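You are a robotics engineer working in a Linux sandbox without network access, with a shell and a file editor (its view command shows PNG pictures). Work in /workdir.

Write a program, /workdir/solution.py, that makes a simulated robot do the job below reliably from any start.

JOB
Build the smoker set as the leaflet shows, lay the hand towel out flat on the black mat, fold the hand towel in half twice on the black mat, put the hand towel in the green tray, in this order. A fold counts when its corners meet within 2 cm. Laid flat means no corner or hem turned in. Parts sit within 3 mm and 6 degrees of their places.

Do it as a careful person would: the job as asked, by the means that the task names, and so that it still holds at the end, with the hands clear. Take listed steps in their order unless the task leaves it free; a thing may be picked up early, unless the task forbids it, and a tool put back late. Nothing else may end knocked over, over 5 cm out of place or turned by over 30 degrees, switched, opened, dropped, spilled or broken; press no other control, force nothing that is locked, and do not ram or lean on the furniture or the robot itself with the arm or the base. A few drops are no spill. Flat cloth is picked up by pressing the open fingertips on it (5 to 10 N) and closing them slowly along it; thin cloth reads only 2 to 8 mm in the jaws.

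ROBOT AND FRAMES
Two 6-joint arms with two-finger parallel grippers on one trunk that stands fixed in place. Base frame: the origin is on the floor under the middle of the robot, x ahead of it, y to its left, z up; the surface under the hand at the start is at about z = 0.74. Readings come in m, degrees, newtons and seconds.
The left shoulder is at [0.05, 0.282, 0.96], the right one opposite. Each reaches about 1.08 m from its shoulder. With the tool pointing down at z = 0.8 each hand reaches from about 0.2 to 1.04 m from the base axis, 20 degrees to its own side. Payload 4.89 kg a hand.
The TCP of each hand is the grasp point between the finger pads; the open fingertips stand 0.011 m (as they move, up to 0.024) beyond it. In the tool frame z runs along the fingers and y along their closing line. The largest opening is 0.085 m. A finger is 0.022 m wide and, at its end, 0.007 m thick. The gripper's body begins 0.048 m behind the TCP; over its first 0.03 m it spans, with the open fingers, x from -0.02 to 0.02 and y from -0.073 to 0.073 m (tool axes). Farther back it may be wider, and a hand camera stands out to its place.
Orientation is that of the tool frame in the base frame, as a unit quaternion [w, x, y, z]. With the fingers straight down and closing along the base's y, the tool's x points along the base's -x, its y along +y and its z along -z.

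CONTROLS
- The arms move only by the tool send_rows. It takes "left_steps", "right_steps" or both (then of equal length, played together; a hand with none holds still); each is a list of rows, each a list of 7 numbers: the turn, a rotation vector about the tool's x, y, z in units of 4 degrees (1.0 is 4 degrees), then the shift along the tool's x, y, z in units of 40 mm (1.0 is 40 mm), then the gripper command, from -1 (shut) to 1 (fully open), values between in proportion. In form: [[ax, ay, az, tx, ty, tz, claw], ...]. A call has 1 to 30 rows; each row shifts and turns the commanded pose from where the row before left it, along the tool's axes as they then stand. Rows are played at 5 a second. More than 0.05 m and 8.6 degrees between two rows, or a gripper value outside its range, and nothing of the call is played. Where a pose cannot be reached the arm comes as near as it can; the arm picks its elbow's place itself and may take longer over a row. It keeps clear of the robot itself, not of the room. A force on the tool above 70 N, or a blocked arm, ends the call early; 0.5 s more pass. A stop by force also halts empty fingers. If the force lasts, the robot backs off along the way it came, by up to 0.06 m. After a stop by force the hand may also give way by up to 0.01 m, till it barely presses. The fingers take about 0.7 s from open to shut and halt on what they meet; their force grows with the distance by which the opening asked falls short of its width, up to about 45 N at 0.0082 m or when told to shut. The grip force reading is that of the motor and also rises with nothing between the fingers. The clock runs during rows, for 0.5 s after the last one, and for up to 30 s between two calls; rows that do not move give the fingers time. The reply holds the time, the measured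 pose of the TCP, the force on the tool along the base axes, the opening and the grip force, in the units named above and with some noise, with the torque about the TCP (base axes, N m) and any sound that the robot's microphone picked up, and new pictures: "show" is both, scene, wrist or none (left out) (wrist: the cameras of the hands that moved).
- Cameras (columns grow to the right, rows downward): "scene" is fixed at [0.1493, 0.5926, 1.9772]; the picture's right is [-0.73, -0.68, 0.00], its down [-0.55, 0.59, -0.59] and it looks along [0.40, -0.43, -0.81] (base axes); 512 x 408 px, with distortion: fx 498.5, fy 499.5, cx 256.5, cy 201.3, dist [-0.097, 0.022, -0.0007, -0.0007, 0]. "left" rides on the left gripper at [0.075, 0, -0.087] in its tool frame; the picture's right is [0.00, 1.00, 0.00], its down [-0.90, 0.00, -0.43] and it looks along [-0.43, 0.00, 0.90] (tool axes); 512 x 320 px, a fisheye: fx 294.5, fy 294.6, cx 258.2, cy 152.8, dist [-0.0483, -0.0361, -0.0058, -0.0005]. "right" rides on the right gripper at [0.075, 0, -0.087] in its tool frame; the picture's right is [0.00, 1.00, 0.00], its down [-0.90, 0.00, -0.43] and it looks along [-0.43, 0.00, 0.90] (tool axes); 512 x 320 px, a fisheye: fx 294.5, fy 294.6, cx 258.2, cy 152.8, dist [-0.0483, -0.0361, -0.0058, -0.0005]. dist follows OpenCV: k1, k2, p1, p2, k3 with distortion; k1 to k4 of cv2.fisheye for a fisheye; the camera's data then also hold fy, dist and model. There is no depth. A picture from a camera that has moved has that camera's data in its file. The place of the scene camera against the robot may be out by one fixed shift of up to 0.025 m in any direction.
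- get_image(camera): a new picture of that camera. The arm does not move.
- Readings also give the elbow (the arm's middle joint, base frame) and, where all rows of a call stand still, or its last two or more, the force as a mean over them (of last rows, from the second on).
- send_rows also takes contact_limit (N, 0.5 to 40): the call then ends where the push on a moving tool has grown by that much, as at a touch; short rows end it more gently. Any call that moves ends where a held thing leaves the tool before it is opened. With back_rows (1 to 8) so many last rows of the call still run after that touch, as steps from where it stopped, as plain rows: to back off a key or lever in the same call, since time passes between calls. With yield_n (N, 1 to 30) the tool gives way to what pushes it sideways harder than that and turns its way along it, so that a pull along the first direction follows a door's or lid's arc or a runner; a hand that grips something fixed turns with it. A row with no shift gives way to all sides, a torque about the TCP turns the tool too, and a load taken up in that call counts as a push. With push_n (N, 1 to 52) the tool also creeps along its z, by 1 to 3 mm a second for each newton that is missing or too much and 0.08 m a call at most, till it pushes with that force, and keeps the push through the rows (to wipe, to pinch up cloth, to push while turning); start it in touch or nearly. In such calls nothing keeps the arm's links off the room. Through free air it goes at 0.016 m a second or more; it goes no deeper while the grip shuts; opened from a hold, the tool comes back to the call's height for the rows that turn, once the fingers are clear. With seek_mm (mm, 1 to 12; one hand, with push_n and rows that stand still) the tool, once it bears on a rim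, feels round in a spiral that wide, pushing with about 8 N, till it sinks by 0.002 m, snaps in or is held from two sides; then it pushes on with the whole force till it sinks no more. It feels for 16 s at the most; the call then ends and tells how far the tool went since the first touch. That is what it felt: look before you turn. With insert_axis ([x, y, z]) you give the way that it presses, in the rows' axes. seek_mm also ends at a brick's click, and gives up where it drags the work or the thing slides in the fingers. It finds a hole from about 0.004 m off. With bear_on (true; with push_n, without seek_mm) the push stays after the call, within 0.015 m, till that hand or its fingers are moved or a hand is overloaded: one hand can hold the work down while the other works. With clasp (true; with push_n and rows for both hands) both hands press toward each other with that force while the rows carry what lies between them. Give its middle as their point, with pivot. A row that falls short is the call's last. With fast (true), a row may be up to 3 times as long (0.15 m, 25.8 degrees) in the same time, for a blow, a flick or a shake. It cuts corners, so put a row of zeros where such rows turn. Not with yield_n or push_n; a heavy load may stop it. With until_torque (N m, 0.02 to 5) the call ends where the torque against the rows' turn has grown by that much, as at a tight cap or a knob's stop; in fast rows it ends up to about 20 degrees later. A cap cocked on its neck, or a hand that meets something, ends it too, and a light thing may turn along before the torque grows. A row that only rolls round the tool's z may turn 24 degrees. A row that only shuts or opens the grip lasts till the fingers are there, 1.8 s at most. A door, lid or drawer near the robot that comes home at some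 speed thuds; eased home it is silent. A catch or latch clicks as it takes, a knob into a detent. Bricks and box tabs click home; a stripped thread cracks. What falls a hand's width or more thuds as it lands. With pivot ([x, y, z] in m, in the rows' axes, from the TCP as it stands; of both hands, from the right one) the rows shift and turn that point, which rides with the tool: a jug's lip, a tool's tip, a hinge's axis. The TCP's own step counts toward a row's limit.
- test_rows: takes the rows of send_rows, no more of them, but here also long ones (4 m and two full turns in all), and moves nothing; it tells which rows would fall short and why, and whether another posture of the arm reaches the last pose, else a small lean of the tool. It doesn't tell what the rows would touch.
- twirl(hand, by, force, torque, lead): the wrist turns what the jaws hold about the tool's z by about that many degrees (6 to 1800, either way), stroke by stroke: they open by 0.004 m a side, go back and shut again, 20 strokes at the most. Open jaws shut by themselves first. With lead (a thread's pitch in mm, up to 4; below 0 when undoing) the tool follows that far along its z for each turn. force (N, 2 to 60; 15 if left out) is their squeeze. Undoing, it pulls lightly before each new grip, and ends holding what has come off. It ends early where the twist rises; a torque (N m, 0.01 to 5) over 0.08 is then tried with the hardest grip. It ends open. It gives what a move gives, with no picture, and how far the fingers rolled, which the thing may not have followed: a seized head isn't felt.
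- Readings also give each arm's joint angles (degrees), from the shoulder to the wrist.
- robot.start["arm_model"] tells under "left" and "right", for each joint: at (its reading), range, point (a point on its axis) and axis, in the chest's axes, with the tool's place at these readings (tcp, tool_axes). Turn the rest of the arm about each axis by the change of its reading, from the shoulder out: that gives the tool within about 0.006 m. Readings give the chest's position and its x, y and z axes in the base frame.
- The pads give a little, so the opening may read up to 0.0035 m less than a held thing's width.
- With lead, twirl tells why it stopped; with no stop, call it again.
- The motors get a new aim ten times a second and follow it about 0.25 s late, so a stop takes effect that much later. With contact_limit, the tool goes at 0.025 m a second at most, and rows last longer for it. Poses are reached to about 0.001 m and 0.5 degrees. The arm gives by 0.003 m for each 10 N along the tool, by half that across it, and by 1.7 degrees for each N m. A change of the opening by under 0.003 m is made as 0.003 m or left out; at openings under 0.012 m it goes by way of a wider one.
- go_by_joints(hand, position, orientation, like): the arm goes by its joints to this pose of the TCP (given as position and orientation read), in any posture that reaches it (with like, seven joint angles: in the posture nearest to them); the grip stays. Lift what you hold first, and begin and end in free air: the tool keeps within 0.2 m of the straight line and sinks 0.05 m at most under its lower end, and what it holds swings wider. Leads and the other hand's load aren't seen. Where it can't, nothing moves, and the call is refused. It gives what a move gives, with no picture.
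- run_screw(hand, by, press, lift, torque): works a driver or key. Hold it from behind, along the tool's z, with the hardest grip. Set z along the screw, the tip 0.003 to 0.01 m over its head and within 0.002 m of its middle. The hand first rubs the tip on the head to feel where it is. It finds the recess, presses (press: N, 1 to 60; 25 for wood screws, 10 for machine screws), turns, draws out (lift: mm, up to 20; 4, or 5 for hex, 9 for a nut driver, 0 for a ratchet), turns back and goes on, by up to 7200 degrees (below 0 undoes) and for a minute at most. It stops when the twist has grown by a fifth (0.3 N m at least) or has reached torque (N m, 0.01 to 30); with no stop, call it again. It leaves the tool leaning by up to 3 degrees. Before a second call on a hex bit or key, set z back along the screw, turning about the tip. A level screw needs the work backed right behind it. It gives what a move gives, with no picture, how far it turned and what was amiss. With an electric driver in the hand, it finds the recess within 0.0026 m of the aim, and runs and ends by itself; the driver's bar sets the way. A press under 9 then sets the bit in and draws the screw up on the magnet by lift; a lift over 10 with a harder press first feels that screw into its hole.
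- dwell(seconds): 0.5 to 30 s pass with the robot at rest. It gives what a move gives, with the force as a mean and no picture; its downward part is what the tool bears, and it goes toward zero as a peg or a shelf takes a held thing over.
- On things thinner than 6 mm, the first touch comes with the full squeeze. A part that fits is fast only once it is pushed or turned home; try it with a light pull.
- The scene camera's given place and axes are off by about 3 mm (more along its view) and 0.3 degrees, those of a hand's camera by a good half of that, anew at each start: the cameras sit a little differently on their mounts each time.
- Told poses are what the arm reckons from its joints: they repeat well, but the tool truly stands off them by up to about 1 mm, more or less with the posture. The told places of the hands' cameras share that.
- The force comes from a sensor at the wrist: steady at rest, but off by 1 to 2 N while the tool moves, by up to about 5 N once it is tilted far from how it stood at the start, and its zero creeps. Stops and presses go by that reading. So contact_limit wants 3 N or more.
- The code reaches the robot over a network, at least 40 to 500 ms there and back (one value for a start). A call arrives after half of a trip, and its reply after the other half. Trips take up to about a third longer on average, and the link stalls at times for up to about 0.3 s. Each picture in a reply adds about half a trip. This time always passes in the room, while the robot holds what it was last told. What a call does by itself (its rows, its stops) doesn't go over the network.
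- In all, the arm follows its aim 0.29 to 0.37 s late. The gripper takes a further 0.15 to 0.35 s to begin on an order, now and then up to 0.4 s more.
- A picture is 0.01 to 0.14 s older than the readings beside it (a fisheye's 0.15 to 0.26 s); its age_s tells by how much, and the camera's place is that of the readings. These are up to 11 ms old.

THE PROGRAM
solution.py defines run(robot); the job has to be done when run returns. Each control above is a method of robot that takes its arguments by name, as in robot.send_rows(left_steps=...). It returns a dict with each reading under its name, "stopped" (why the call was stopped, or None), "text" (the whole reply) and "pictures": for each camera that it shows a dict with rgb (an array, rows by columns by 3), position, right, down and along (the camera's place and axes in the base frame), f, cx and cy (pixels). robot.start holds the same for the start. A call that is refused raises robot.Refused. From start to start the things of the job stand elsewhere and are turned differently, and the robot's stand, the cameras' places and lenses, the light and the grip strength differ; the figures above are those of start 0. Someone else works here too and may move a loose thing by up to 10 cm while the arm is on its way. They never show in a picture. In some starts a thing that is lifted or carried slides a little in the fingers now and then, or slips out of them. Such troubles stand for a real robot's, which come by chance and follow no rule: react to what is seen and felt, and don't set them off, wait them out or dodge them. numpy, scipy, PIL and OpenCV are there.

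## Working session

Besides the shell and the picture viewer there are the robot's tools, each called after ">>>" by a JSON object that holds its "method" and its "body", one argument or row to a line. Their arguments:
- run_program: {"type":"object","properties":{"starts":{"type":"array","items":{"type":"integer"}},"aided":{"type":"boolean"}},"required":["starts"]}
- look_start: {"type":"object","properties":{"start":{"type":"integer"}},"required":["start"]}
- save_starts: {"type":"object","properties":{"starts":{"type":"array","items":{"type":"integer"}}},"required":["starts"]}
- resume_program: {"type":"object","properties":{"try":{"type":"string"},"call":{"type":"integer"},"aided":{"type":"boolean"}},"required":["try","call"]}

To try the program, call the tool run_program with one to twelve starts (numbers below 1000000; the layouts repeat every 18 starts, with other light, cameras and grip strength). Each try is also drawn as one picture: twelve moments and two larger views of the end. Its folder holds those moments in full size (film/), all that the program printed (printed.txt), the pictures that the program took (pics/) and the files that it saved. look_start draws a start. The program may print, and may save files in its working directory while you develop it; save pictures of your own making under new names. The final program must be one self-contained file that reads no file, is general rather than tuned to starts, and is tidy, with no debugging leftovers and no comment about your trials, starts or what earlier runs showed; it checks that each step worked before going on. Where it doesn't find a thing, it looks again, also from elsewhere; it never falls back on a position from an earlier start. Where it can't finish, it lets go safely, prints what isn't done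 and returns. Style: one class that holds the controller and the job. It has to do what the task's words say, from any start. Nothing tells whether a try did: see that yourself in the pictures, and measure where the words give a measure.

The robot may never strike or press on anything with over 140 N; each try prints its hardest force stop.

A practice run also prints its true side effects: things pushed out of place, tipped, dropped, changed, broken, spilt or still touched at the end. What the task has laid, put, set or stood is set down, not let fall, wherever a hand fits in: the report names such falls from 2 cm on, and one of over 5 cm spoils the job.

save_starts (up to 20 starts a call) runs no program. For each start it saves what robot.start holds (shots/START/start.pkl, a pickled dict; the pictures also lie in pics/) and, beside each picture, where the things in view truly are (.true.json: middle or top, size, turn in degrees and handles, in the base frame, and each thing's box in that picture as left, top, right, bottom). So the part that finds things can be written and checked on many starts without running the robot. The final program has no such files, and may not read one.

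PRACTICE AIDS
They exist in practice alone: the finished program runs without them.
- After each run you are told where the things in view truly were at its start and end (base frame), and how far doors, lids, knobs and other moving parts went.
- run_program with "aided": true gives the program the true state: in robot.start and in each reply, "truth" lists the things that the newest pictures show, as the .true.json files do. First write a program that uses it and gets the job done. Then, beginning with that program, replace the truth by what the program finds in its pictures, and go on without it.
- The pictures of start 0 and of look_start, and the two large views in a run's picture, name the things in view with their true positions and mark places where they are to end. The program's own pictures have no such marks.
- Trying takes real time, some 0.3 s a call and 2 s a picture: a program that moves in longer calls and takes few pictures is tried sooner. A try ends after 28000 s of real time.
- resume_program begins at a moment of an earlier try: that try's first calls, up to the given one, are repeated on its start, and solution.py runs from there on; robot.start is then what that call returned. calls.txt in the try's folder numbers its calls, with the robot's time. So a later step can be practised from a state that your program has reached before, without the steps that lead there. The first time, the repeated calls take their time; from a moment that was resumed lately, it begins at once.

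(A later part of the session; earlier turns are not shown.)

```bash
cd /workdir; ls; ls src; wc -l src/*.py; cat solution.py; ls runs | tail -30
```

```text
__pycache__
build.sh
dev.py
lib.py
main.py
pics
runs
shots
solution.py
src
src_v1
src_v2
src_v3
start0
tools
view
00_head.py
10_motion.py
20_vision.py
30_parts.py
40_towel.py
90_tail.py
  214 src/00_head.py
  155 src/10_motion.py
  314 src/20_vision.py
  392 src/30_parts.py
  434 src/40_towel.py
    3 src/90_tail.py
 1512 total
import sys; sys.path.insert(0,'/workdir')
from dev import *
def layers(j): return np.array(j.robot.truth['hand towel']['own_corners'])[j.order]
def spread2(c): return np.linalg.norm(c[:,None,:2]-c[None,:,:2],axis=-1).max()
def closeups(j,shape):
    pics=j.look_at_corners(shape); j.keep('close',pics=[p['id'] for p in pics],shape=shape,order=j.order)
def run(robot):
    j=Dev(robot)
    j.variants={'lay':dict(lay_bite=[(0.03,0.006,0.0),(0.04,0.007,1.0)]),
      'fold1':dict(far=[0.003,0.005],skew=[0.004,0.008]),
      'fold2':dict(far=[0.005,0.009],back=[0.003]),
      'move':dict(reach=[0.025,0.03]),'tray':dict(reach=[0.025,0.03])}
    try:
        j.survey(); j.keep('survey')
        j.build_smoker(); log('BUILT',j.robot.t)
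    except Exception:
        log(traceback.format_exc()); print(traceback.format_exc()[-200:])
    t0=j.robot.t; centre=j.on_mat(-0.07,0.3)
    try:
        while j.robot.t<t0+900:
            shape=j.spread_towel(centre); log('FLAT'); centre=j.mat
            c=(np.array(j.robot.truth['hand towel']['own_corners'])[:,:2]-shape['centre'])@axes(shape['yaw']).T
            j.order=[int(np.argmax(c@d)) for d in((-1,1),(1,1),(1,-1),(-1,-1))]; j.keep('order',order=j.order)
            j.vary('fold1'); shape=j.fold_once(shape,np.array([-1,0]),HANDS,0.004,np.array([-j.v['far'],j.v['skew']]))
            if shape is None: log('FAILED'); continue
            j.vary('fold2'); shape=j.fold_once(shape,np.array([0,1]),['left'],0.008,np.array([-j.v['back'],j.v['far']]))
            if shape is None: log('FAILED'); continue
            closeups(j,shape)
            if spread2(layers(j))>0.04: continue
            if j.rng.random()<0.25:
                j.vary('move'); spot=np.array([*j.on_mat(-0.03,0.03),0,j.mat_yaw])
                if j.lift_by_corners(shape):
                    a,*b=j.trailing(spot,0); j.move({**a,'step':0.02},{'rows':4},*b,step=0.01); j.let_go(['left'],np.zeros(2),0.06)
                else: j.set_cloth_down(['left'])
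                shape=j.towel_rectangle(j.look_at_towel(spot[:2],0.014)); closeups(j,shape)
                if spread2(layers(j))>0.04: continue
            j.vary('tray'); j.locate_tray()
            if j.put_in_tray(shape):
                centre=j.places['tray'][:2]; closeups(j,j.towel_rectangle(j.look_at_towel(centre,0.016))); j.stage=None
    except Exception:
        log(traceback.format_exc()); print(traceback.format_exc()[-200:])
009_start14
009_start15
009_start17
009_start4
009_start5
009_start8
010_start0
010_start10
010_start12
010_start14
010_start15
010_start16
010_start2
010_start3
010_start4
010_start5
010_start6
010_start8
011_start18
011_start19
011_start22
011_start23
011_start25
011_start26
011_start27
011_start30
011_start31
011_start32
011_start34
011_start35
```

```bash
cd /workdir; cat src/40_towel.py
```

```text
    # ------------------------------------------------------------------ finding the towel

    def find_towel(self, pictures, height=0.006):
        """The towel as seen from above: its outline, area, centre and whether all of it was in view."""
        pitch = 0.0015
        grid = plan_grid(self.on_mat(0.05, 0.13), (0.33, 0.45), pitch, self.mat_yaw)
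        pale, shown = self.pale_things(pictures, grid, self.table + height)
        pale &= self.on_table(grid) & (self.behind_stands(grid) < -0.004)
        mask = cv2.morphologyEx(pale.astype(np.uint8), cv2.MORPH_OPEN, disc(1))
        mask = cv2.morphologyEx(mask, cv2.MORPH_CLOSE, disc(3))
        contours = cv2.findContours(mask, cv2.RETR_EXTERNAL, cv2.CHAIN_APPROX_NONE)[0]
        contour = max(contours, key=cv2.contourArea, default=None)
        if contour is None or cv2.contourArea(contour) * pitch ** 2 < 0.004:
            return None
        columns, rows = contour[:, 0].T
        outline = ndimage.gaussian_filter1d(grid[rows, columns], 1.0, axis=0, mode="wrap")
        length = np.r_[0, np.cumsum(np.linalg.norm(np.diff(outline, axis=0), axis=1))]
        outline = np.stack([np.interp(np.arange(0, length[-1], 0.002), length, c) for c in outline.T], -1)
        if cv2.contourArea(outline.astype(np.float32), oriented=True) < 0:
            outline = outline[::-1]
        body = cv2.drawContours(np.zeros_like(mask), [contour], 0, 1, -1) > 0
        hidden = cv2.dilate((~shown).astype(np.uint8), disc(3))[rows, columns]
        return {"outline": outline, "area": body.sum() * pitch ** 2, "centre": grid[body].mean(0),
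                "body": grid[::4, ::4][body[::4, ::4]], "whole": hidden.mean() < 0.01}

    def look_at_towel(self, centre, height=0.006):
        """Looks at the towel from two sides, and again from elsewhere while it is not all in view."""
        search = [self.on_mat(*spot) for spot in ((0, 0), (-0.05, 0.3), (0.15, 0.33), (-0.05, -0.15))]
        towel = None
        for _ in range(6):
            beside = at(heading(self.mat_yaw + 90) * 0.07, 0)
            target = at(centre, self.table)
            views = {hand: self.view_pose(hand, target + SIDE[hand] * beside, 0.44, self.mat_yaw - 90 * SIDE[hand])
                     for hand in HANDS}
            if all(frame[2, 2] < -0.9 for _, frame, _ in views.values()):
                pictures = self.look(views)
            else:
                hand = min(HANDS, key=lambda name: views[name][1][2, 2])
                self.rest(OTHER[hand])
                poses = [self.view_pose(hand, target + side * beside, 0.46, self.mat_yaw - 30 * side) for side in (1, -1)]
                pictures = [self.look({hand: pose})[0] for pose in poses]
            towel = self.find_towel(pictures, height)
            if towel is not None and towel["whole"]:
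                break
            if towel is None and not search:
                break
            centre = search.pop(0) if towel is None else towel["centre"]
        if towel is None:
            raise RuntimeError("the towel was not found")
        return towel

    @staticmethod
    def towel_tips(outline):
        """The points of an outline: each with its place, its inward direction and how like a true corner it is."""
        ahead, behind = unit(np.roll(outline, -7, 0) - outline), unit(outline - np.roll(outline, 7, 0))
        bend = np.degrees(np.arctan2(behind[:, 0] * ahead[:, 1] - behind[:, 1] * ahead[:, 0], (behind * ahead).sum(1)))
        tips = []
        for index in np.flatnonzero((bend > 28) & (bend == ndimage.maximum_filter1d(bend, 17, mode="wrap"))):
            sides, middles, ragged = [], [], 0.0
            for sign in (-1, 1):
                run = outline[(index + sign * np.arange(3, 19)) % len(outline)]
                _, spread, directions = np.linalg.svd(run - run.mean(0))
                sides.append(directions[0] * np.sign(directions[0] @ (run[-1] - run[0])))
                middles.append(run.mean(0))
                ragged += spread[1] / np.sqrt(len(run))
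            angle = np.degrees(np.arccos(np.clip(sides[0] @ sides[1], -1, 1)))
            lengths = np.linalg.lstsq(np.array([sides[0], -sides[1]]).T, middles[1] - middles[0], rcond=None)[0]
            blunt = np.linalg.norm(middles[0] + sides[0] * lengths[0] - outline[index])
            square = np.exp(-0.5 * ((angle - 90) / (12 if angle > 90 else 25)) ** 2)
            crisp = np.exp(-0.5 * (max(blunt - 0.003, 0) / 0.003) ** 2 - 0.5 * (max(ragged - 0.0008, 0) / 0.0015) ** 2)
            tips.append({"at": outline[index], "inward": unit(sides[0] + sides[1]), "corner": square * crisp})
        return tips

    def towel_rectangle(self, towel):
        """The rectangle that fits the towel best: centre, yaw (nearest the mat's), size, and the worst misfit."""
        outline = towel["outline"]
        centre, _, yaw = cv2.minAreaRect((outline * 1000).astype(np.float32))
        yaw = self.mat_yaw + wrap(yaw - self.mat_yaw, 90)
        size = np.ptp(outline @ axes(yaw).T, axis=0)

        def misfit(values):
            return (np.abs((outline - values[:2]) @ axes(values[2]).T) - values[3:] / 2).max(1)

        fit = least_squares(misfit, [*np.array(centre) / 1000, yaw, *size], loss="soft_l1", f_scale=0.002,
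                            x_scale=[1, 1, 400, 1, 1]).x
        corners = fit[:2] + (np.array([(1, 1), (1, -1), (-1, -1), (-1, 1)]) * fit[3:] / 2) @ axes(fit[2])
        missing = np.linalg.norm(outline[:, None] - corners, axis=-1).min(0)
        return {"centre": fit[:2], "yaw": fit[2], "size": fit[3:], "misfit": np.abs(misfit(fit)).max(),
                "corner_gap": missing.max()}

    @staticmethod
    def lies_flat(shape, slack=0.004):
        """Whether a fitted towel has its full size, straight hems and all four corners out."""
        return max(np.abs(shape["size"] - TOWEL).max(), shape["misfit"] + 0.001, shape["corner_gap"]) < 0.006 + slack

    def on_the_mat(self, towel, margin=0.0):
        return within(towel["outline"], self.mat, self.mat_yaw, MAT, margin).all()

    # ------------------------------------------------------------------ handling cloth

    def pinch_pose(self, hand, hem, inward, bite, camera_side):
        """A pose with a fingertip on the table on either side of a hem, and the way it shifts as it shuts; or None."""
        depth, spare, creep = bite
        point, gap = hem + inward * (depth - spare) / 2, depth + spare
        yaw = bearing(inward) - 90
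        if -heading(yaw) @ camera_side < 0:
            yaw += 180
        options = itertools.product((0, 15, -15, 30, -30, 45, -45), range(-36, 37, 4), (0, 180))
        for swing, lean, flip in sorted(options, key=lambda o: abs(o[0]) + abs(o[1]) + o[2] / 3):
            frame = downward(yaw + swing + flip, lean, yaw + swing)
            position = at(point, self.table + MAT_THICKNESS + 0.011 * abs(frame[2, 0])) - tip_length(gap) * frame[:, 2]
            fingertips = point + np.outer([-1, 1], frame[:2, 1]) * (gap / 2 + 0.004)
            if (self.reaches(hand, position + 0.03 * UP, frame) and self.on_table(fingertips, 0.004).all()
                    and self.hand_clearance(position, frame, gap) > 0.004):
                return position, frame, gap, frame[:, 1] * np.sign(frame[:2, 1] @ inward) * creep * gap / 2
        return None

    def pinch(self, poses, thickness=0.008):
        """Presses the open fingertips on the cloth and shuts them. Returns the hands that hold it."""
        self.rest(*(hand for hand in HANDS if hand not in poses))
        above = {hand: self.within_reach(hand, p + 0.08 * UP, f) + (g,) for hand, (p, f, g, _) in poses.items()}
        near, down = ({hand: (p + rise * UP, f) for hand, (p, f, _, _) in poses.items()} for rise in (thickness + 0.02, thickness))
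        if not self.approach(above, 0.2) or not self.move(near, {**down, "step": 0.01}):
            return []
        count = int(max(8, *(gap / 0.006 for _, _, gap, _ in poses.values())))
        shutting = [{hand: (self.pose(hand)[0] + part * shift + (tip_length(gap) - tip_length(gap - part * gap)) * frame[:, 2],
                            None, gap - part * gap) for hand, (_, frame, gap, shift) in poses.items()}
                    for part in np.arange(1, count + 1) / count]
        self.move({**{hand: () for hand in poses}, "rows": 3}, *shutting, {"rows": 2}, push_n=7)
        self.move({**{hand: (self.pose(hand)[0] + 0.015 * UP,) for hand in poses}, "step": 0.008})
        return [hand for hand in poses if self.holds_cloth(hand)]

    def holds_cloth(self, hand):
        return self.gap[hand] == 0 and self.opening(hand) > 0.0012

    def cloth_pose(self, hand, point, height, frame):
        """The pose with the shut fingertips at a height over a point of the mat."""
        return self.within_reach(hand, at(point, self.table + MAT_THICKNESS + height), frame, tip_length(0.005))

    def cloth_poses(self, spots, lean, toward):
        """Poses for hands at {hand: (point, height, yaw)}, leaning as far as asked while the arms stay well apart."""
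        for part in np.linspace(1, 0, 15):
            poses = {hand: self.cloth_pose(hand, point, height, downward(yaw, part * lean, toward))
                     for hand, (point, height, yaw) in spots.items()}
            if self.arms_apart(poses) > 0.05:
                break
        return poses

    def fingertips(self, hand):
        position, frame = self.pose(hand)
        return position + tip_length(0.005) * frame[:, 2]

    def let_go(self, hands, away=np.zeros(2), gap=0.035):
        """Opens the fingers a little, the lower one staying in place, and draws them off upward and in a direction."""
        opened, off, clear = {}, {}, {}
        for hand in hands:
            position, frame = self.pose(hand)
            position = position + frame[:, 1] * np.clip(3 * frame[2, 1], -1, 1) * gap / 2
            tips = position + tip_length(gap) * frame[:, 2]
            opened[hand] = (position, None, gap)
            off[hand] = self.within_reach(hand, position + at(0.025 * away, 0.028), frame)
            clear[hand] = self.within_reach(hand, tips + at(0.035 * away, 0.08), downward(self.yaw_of(frame)), tip_length(gap))
        opening = ({**opened, "rows": 4}, {"rows": 3})
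        if not self.move(*opening, {**off, "step": 0.008}, clear, step=0.02):
            self.move({hand: (None, None, gap) for hand in hands}, {"rows": 6}, clear, step=0.012)

    def set_cloth_down(self, hands):
        """Lowers whatever cloth the hands hold and lets it go."""
        holding = [hand for hand in hands if self.holds_cloth(hand)]
        if holding:
            self.move({hand: self.cloth_pose(hand, self.fingertips(hand), 0.03, self.pose(hand)[1]) for hand in holding},
                      step=0.025)
        self.let_go(hands)

    # ------------------------------------------------------------------ laying the towel out

    def take_a_corner(self, towel, pull, hand, misses, least_inset=0.0):
        """Pinches the towel's most corner-like tip in about a direction. Returns the way into the cloth, or None."""
        def worth(tip):
            missed = sum(np.linalg.norm(tip["at"] - point) < 0.03 for point in misses)
            return tip["corner"] - 1.2 * (tip["inward"] @ pull) - 0.6 * missed + self.random.normal(0, 0.15)

        bite = (min(0.036 + 0.01 * len(misses), 0.06), 0.009, 0.0)
        tips = sorted(self.towel_tips(towel["outline"]), key=worth, reverse=True)
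        for inset, tip in itertools.product(least_inset + np.array([0, 0.015, 0.035]), tips):
            pose = self.pinch_pose(hand, tip["at"] + inset * tip["inward"], tip["inward"], bite, heading(180 - 30 * SIDE[hand]))
            if pose is not None:
                if self.pinch({hand: pose}, 0.016):
                    return tip["inward"]
                misses.append(tip["at"])
                self.let_go([hand])
                return None
        raise RuntimeError("no point of the towel can be taken hold of")

    def drag_towel(self, towel, misses):
        """Pulls the towel by a tip across the middle of the mat. Returns where it should then lie."""
        pull = unit(self.on_mat(0.03, 0) - towel["centre"] + self.random.normal(0, 0.01, 2))
        end = self.on_mat(*np.clip(self.in_mat_frame(self.mat + 0.16 * pull) + [0.02, 0], -0.14, [0.11, 0.15]))
        hand = min(HANDS, key=lambda name: max(np.linalg.norm(p - self.shoulder(name)[:2]) for p in (towel["centre"], end)))
        inward = self.take_a_corner(towel, pull, hand, misses)
        if inward is None:
            return towel["centre"]
        held = self.pose(hand)[1]
        yaw = self.yaw_of(held) + np.clip(wrap(bearing(-pull) - bearing(inward)), -45, 45)
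        frame = downward(np.clip(yaw, -130, 130))
        self.move({hand: self.cloth_pose(hand, self.fingertips(hand), 0.05, held)},
                  {hand: self.cloth_pose(hand, end - 0.03 * pull, 0.05, frame)},
                  {hand: self.cloth_pose(hand, end, 0.01, frame)}, step=0.03)
        self.let_go([hand], pull / 2)
        return end - 0.17 * pull

    def trail_towel(self):
        """Lets the towel hang by the left hand alone and lays it out along the mat's diagonal."""
        way = heading(self.mat_yaw + 45)
        held = self.pose("left")[1]
        yaw = self.mat_yaw + (-45 if abs(wrap(self.yaw_of(held) - self.mat_yaw + 45)) < 150 else 135)
        path = ((0.22, 0.39, 0), (0.2, 0.34, 5), (0.14, 0.3, 10), (0.0, 0.16, 20), (-0.13, 0.03, 25), (-0.16, 0.012, 25))
        first, *legs = (self.cloth_poses({"left": (self.mat + along * way, height, yaw)}, lean, bearing(way))
                        for along, height, lean in path)
        lift = {"left": self.cloth_pose("left", self.fingertips("left"), 0.39, held)}
        if self.move(lift, first, {"rows": 3}, *legs, step=0.028):
            self.let_go(["left"], -way, 0.02)
        else:
            self.set_cloth_down(["left"])

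    def lifting(self, tips):
        """Legs that lift the towel from {hand: fingertips} and bring the edge between them across the mat."""
        middle, line = (tips["left"] + tips["right"])[:2] / 2, (tips["left"] - tips["right"])[:2]
        width, swing = np.linalg.norm(line) - 0.01, wrap(bearing(line) - self.mat_yaw - 90)
        legs = []
        for part, height in ((0.0, 0.1), (0.33, 0.24), (0.67, 0.3)):
            centre = middle + (self.mat - middle) * min(1, 0.25 + 1.5 * part)
            yaw = self.mat_yaw + swing * (1 - part)
            legs.append({hand: self.cloth_pose(hand, centre + SIDE[hand] * width / 2 * heading(yaw + 90), height,
                                               downward(yaw - 90 * SIDE[hand])) for hand in HANDS})
        return legs + [self.held_edge(0.03, 0.32, width)]

    def pair_poses(self, left, right, normal):
        """Pinch poses for two tips of the towel from which both hands can lift it; or None."""
        poses = {}
        for hand, tip, other in (("left", left, right), ("right", right, left)):
            across = normal if normal @ tip["inward"] > 0.5 else tip["inward"]
            outward = unit(tip["at"] - other["at"])
            hem = tip["at"] + 0.018 * (tip["inward"] - across * (across @ tip["inward"]))
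            poses[hand] = self.pinch_pose(hand, hem, across, self.v["lay_bite"], outward)
            if poses[hand] is None or poses[hand][1][:2, 0] @ outward < 0:
                return None
        shut = {hand: (position + shift, frame) for hand, (position, frame, _, shift) in poses.items()}
        tips = {hand: position + tip_length(0) * frame[:, 2] for hand, (position, frame) in shut.items()}
        room = min(self.arms_apart(poses), self.room_along(self.waypoints([shut, *self.lifting(tips)], 0.04, shut)))
        return poses if room > 0.038 else None

    def choose_pair(self, towel, noise, misses):
        """Pinch poses for the two points of the towel most likely to be the ends of one hem; or None."""
        choices = []
        for first, second in itertools.combinations(self.towel_tips(towel["outline"]), 2):
            line = first["at"] - second["at"]
            length = np.linalg.norm(line)
            normal = unit(line[::-1] * [-1, 1])
            sides = (towel["body"] - first["at"]) @ normal
            beyond = min((sides > 0.01).mean(), (sides < -0.01).mean())
            missed = sum(np.linalg.norm(tip["at"] - point) < 0.03 for point in misses for tip in (first, second))
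            worth = (first["corner"] + second["corner"] + 0.8 * np.exp(-0.5 * ((length - TOWEL + 0.01) / 0.035) ** 2)
                     - 3 * beyond - 10 * max(length - 0.29, 0) - 0.4 * missed + self.random.normal(0, noise))
            worth += 0.2 * abs(unit(line) @ heading(self.mat_yaw + 90))
            if line @ heading(self.mat_yaw + 90) < 0:
                first, second = second, first
            if 0.16 < length < 0.31:
                choices.append((worth, first, second, normal * np.sign(sides.mean())))
        ranked = sorted(choices, key=lambda choice: -choice[0])
        return next(filter(None, (self.pair_poses(*choice[1:]) for choice in ranked)), None)

    def held_edge(self, ahead, height, width, lean=0.0):
        """Poses of both hands holding an edge of the towel across the mat."""
        middle = max(0, width - 0.27) / 3
        return self.cloth_poses({hand: (self.on_mat(ahead, middle + SIDE[hand] * width / 2), height, self.mat_yaw - 90 * SIDE[hand])
                                 for hand in HANDS}, lean, self.mat_yaw)

    def hang_and_lay(self, poses, misses):
        """Lifts the towel by two points, pulls the edge between them taut and lays it out from the far side."""
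        holding = self.pinch(poses)
        tips = {hand: self.fingertips(hand)[:2] for hand in HANDS}
        misses += [tips[hand] for hand in HANDS if hand not in holding]
        if len(holding) < 2 or not self.move(*self.lifting(tips), step=0.035) or not all(map(self.holds_cloth, HANDS)):
            return self.set_cloth_down(HANDS)
        self.move(self.held_edge(0.03, 0.32, 0.32), step=0.005, contact_limit=3)
        width = np.linalg.norm((self.fingertips("left") - self.fingertips("right"))[:2]) - 0.006
        self.note("WIDTH", width * 1000)
        if self.holds_cloth("left") and (width > 0.3 or not self.holds_cloth("right")):
            self.move({"right": (None, None, OPEN)}, {"rows": 5})
            self.rest("right")
            return self.trail_towel()
        free, end = TOWEL - self.v["lay_bite"][0], self.v["lay_bite"][0] - 0.144
        path = ((0.165, free - 0.012, 10), (0.125, free - 0.025, 12), (0.07, free - 0.07, 18), (-0.01, 0.1, 26),
                (end + 0.025, 0.028, 35), (end, 0.011, 35))
        legs = [{**self.held_edge(ahead, height, width, lean), "step": 0.018} for ahead, height, lean in path]
        if self.move(self.held_edge(0.17, free + 0.03, width, 10), {"rows": 3}, *legs, step=0.025):
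            self.let_go(HANDS, -heading(self.mat_yaw), 0.025)
        else:
            self.set_cloth_down(HANDS)

    def spread_towel(self, centre):
        """Works on the towel until it lies flat and square on the mat. Returns the rectangle that fits it."""
        best, stuck, near_misses, trails, misses, last = 0.0, 0, 0, 0, [], None
        for _ in range(36):
            towel = self.look_at_towel(centre)
            shape = self.towel_rectangle(towel)
            if self.lies_flat(shape) and self.on_the_mat(towel, -0.002) and abs(shape["yaw"] - self.mat_yaw) < 15:
                if self.lies_flat(shape, 0.0015 * near_misses):
                    return shape
                near_misses += 1
            if last is not None and np.linalg.norm(towel["centre"] - last) > 0.03:
                misses.clear()
            stuck = 0 if towel["area"] > best + 0.003 else stuck + 1
            best, last, centre = max(best, towel["area"]), towel["centre"], self.mat
            spread, off = towel["area"] / TOWEL ** 2, np.linalg.norm(towel["centre"] - self.mat)
            poses = None
            self.vary("lay")
            if off < 0.17 and (spread > 0.8 or spread > 0.36 and stuck % 3 < 2):
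                poses = self.choose_pair(towel, (0.1 if spread < 0.85 else 0.03) * min(stuck, 4), misses)
            if poses is not None:
                self.hang_and_lay(poses, misses)
            elif off > 0.17 and self.beside(towel["centre"], "tray") > 0.03:
                centre = self.drag_towel(towel, misses)
            else:
                side, inset = heading(self.mat_yaw + 135 + 90 * trails), 0.022 * (spread < 0.5 and not misses)
                trails += 1
                if self.take_a_corner(towel, side / 2, "left", misses, inset) is None:
                    centre = towel["centre"]
                else:
                    self.trail_towel()
        raise RuntimeError("the towel would not lie flat on the mat")

    # ------------------------------------------------------------------ folding

    def fold_over(self, shape, direction, hands, thickness, landing):
        """Takes the edge that lies against a direction and lays it on the opposite one, shifted by landing."""
        length, width = np.abs(axes(bearing(direction)) @ axes(shape["yaw"]).T) @ shape["size"]
        outward = {hand: heading(shape["yaw"] + 90 * SIDE[hand]) for hand in hands}
        lanes = {hand: shape["centre"] + outward[hand] * (width / 2 - 0.02) * (len(hands) - 1) for hand in hands}
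        poses = {hand: self.pinch_pose(hand, lanes[hand] - direction * length / 2, direction, FOLD_BITE,
                                       outward[hand] if len(hands) == 2 else heading(180)) for hand in hands}
        if None in poses.values():
            return
        span = length / 2 - FOLD_BITE[0]
        legs = []
        for angle in range(20, 181, 20):
            along, height = -span * np.cos(np.radians(angle)), 0.65 * span * np.sin(np.radians(angle))
            spots = {}
            for hand in hands:
                yaw = self.yaw_of(poses[hand][1])
                spots[hand] = (lanes[hand] + along * direction + landing * angle / 180, height + thickness + 0.007,
                               yaw + wrap(bearing(direction) - 90 - yaw, 180) * angle / 180)
            legs.append(self.cloth_poses(spots, 35 * max(0, angle - 60) / 120, bearing(-direction)))
        if (len(self.pinch(poses, thickness + 0.004)) == len(hands) and self.move(*legs, step=0.02)
                and all(map(self.holds_cloth, hands))):
            self.let_go(hands, direction, 0.03)
        else:
            self.set_cloth_down(hands)

    def fold_once(self, shape, way, hands, thickness, landing):
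        """Folds the towel in half toward a way in its own frame. Returns its rectangle if it is seen folded so."""
        half = shape["size"] * np.where(way, 0.5, 1)
        for _ in range(3):
            own = axes(shape["yaw"])
            self.fold_over(shape, way @ own, hands, thickness, landing @ own)
            towel = self.look_at_towel(shape["centre"] + 0.06 * way @ own, thickness + 0.006)
            before, shape = shape, self.towel_rectangle(towel)
            if not self.on_the_mat(towel, 0.008) or shape["misfit"] > 0.02:
                return None
            if np.abs(shape["size"] - half).max() < 0.014:
                return shape
            if np.abs(shape["size"] - before["size"]).max() > 0.005 or shape["misfit"] > before["misfit"] + 0.003:
                return None
        return None

    # ------------------------------------------------------------------ putting the towel in the tray

    @staticmethod
    def open_corner(shape):
        """Where the four corners of the twice folded towel lie, and the way from there to its middle."""
        return shape["centre"] + (shape["size"] / 2 * [-1, 1]) @ axes(shape["yaw"]), heading(shape["yaw"] - 45)

    def look_at_corners(self, shape):
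        corner, inward = self.open_corner(shape)
        target = at(corner + 0.008 * inward, self.table + 0.012)
        views = ((-50, 45, 0), (-25, 42, 20), (0, 5, 0), (0, 45, 0), (25, 42, 20), (50, 45, 0))
        return [self.close_look(target, bearing(inward) + swing, 0.17 + tilt / 600, slant, "left", tilt) for swing, slant, tilt in views]

    def locate_tray(self):
        """Makes sure of the tray's place, searching for it if need be."""
        spots = [self.on_mat(*spot) for spot in ((0.15, 0.33), (-0.02, 0.36), (0.15, 0.5), (0.1, 0.15))]
        for spot in [self.places["tray"]] * ("tray" in self.places) + spots:
            pictures = [self.look({"left": self.view_pose("left", at(spot, self.table), 0.4, self.mat_yaw + swing)})[0]
                        for swing in (-45, 0)]
            tray = self.find_tray(pictures)
            if tray is not None:
                self.places["tray"] = tray
                return
        raise RuntimeError("the green tray was not found")

    def lift_by_corners(self, shape):
        """Grips the four corners of the folded towel, with the fingers on the mat to either side, and lifts it."""
        corner, inward = self.open_corner(shape)
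        frame = downward(bearing(inward))
        position = at(corner + self.v["reach"] * inward, self.table + MAT_THICKNESS + tip_length(OPEN))
        if min(self.hand_clearance(position, frame, OPEN) - 0.004, self.reaches("left", position, frame) - 0.5) < 0:
            return False
        lifts = [{"left": self.cloth_pose("left", corner + along * inward, height, frame)}
                 for along, height in ((0.04, 0.06), (0.08, 0.13), (0.13, 0.21))]
        return self.pinch({"left": (position, frame, OPEN, np.zeros(3))}, 0.003) and self.move(*lifts, step=0.015)

    def trailing(self, place, floor):
        """Legs that trail the towel, hanging by its corners, down along the diagonal of a square place."""
        way, end = heading(self.mat_yaw + wrap(place[3] - self.mat_yaw, 90) - 45), self.v["reach"] - 0.093
        path = ((0.06, 0.21), (0.06, 0.15), (0.025, 0.115), (-0.02, 0.07), (end + 0.015, 0.03), (end, 0.006))
        return [{"left": self.cloth_pose("left", place[:2] + way * along, height + floor, downward(bearing(way)))}
                for along, height in path]

    def put_in_tray(self, shape):
        """Carries the folded towel to the tray and lays it in. False if it could not be lifted."""
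        if not self.lift_by_corners(shape):
            self.set_cloth_down(["left"])
            return False
        self.move(self.trailing(self.places["tray"], TRAY_FLOOR)[0], {"rows": 2}, step=0.02)
        tray = self.find_tray([self.snap("left")])
        self.note("HOVER", [] if tray is None else (tray - self.places["tray"]) * [1000, 1000, 0, 1])
        if tray is not None and np.linalg.norm(tray[:2] - self.places["tray"][:2]) > 0.015:
            self.places["tray"] = tray
        *legs, last = self.trailing(self.places["tray"], TRAY_FLOOR)
        if self.move(*legs, step=0.01):
            self.move(last, step=0.005, contact_limit=6)
        self.let_go(["left"], np.zeros(2), 0.06)
        return True
```

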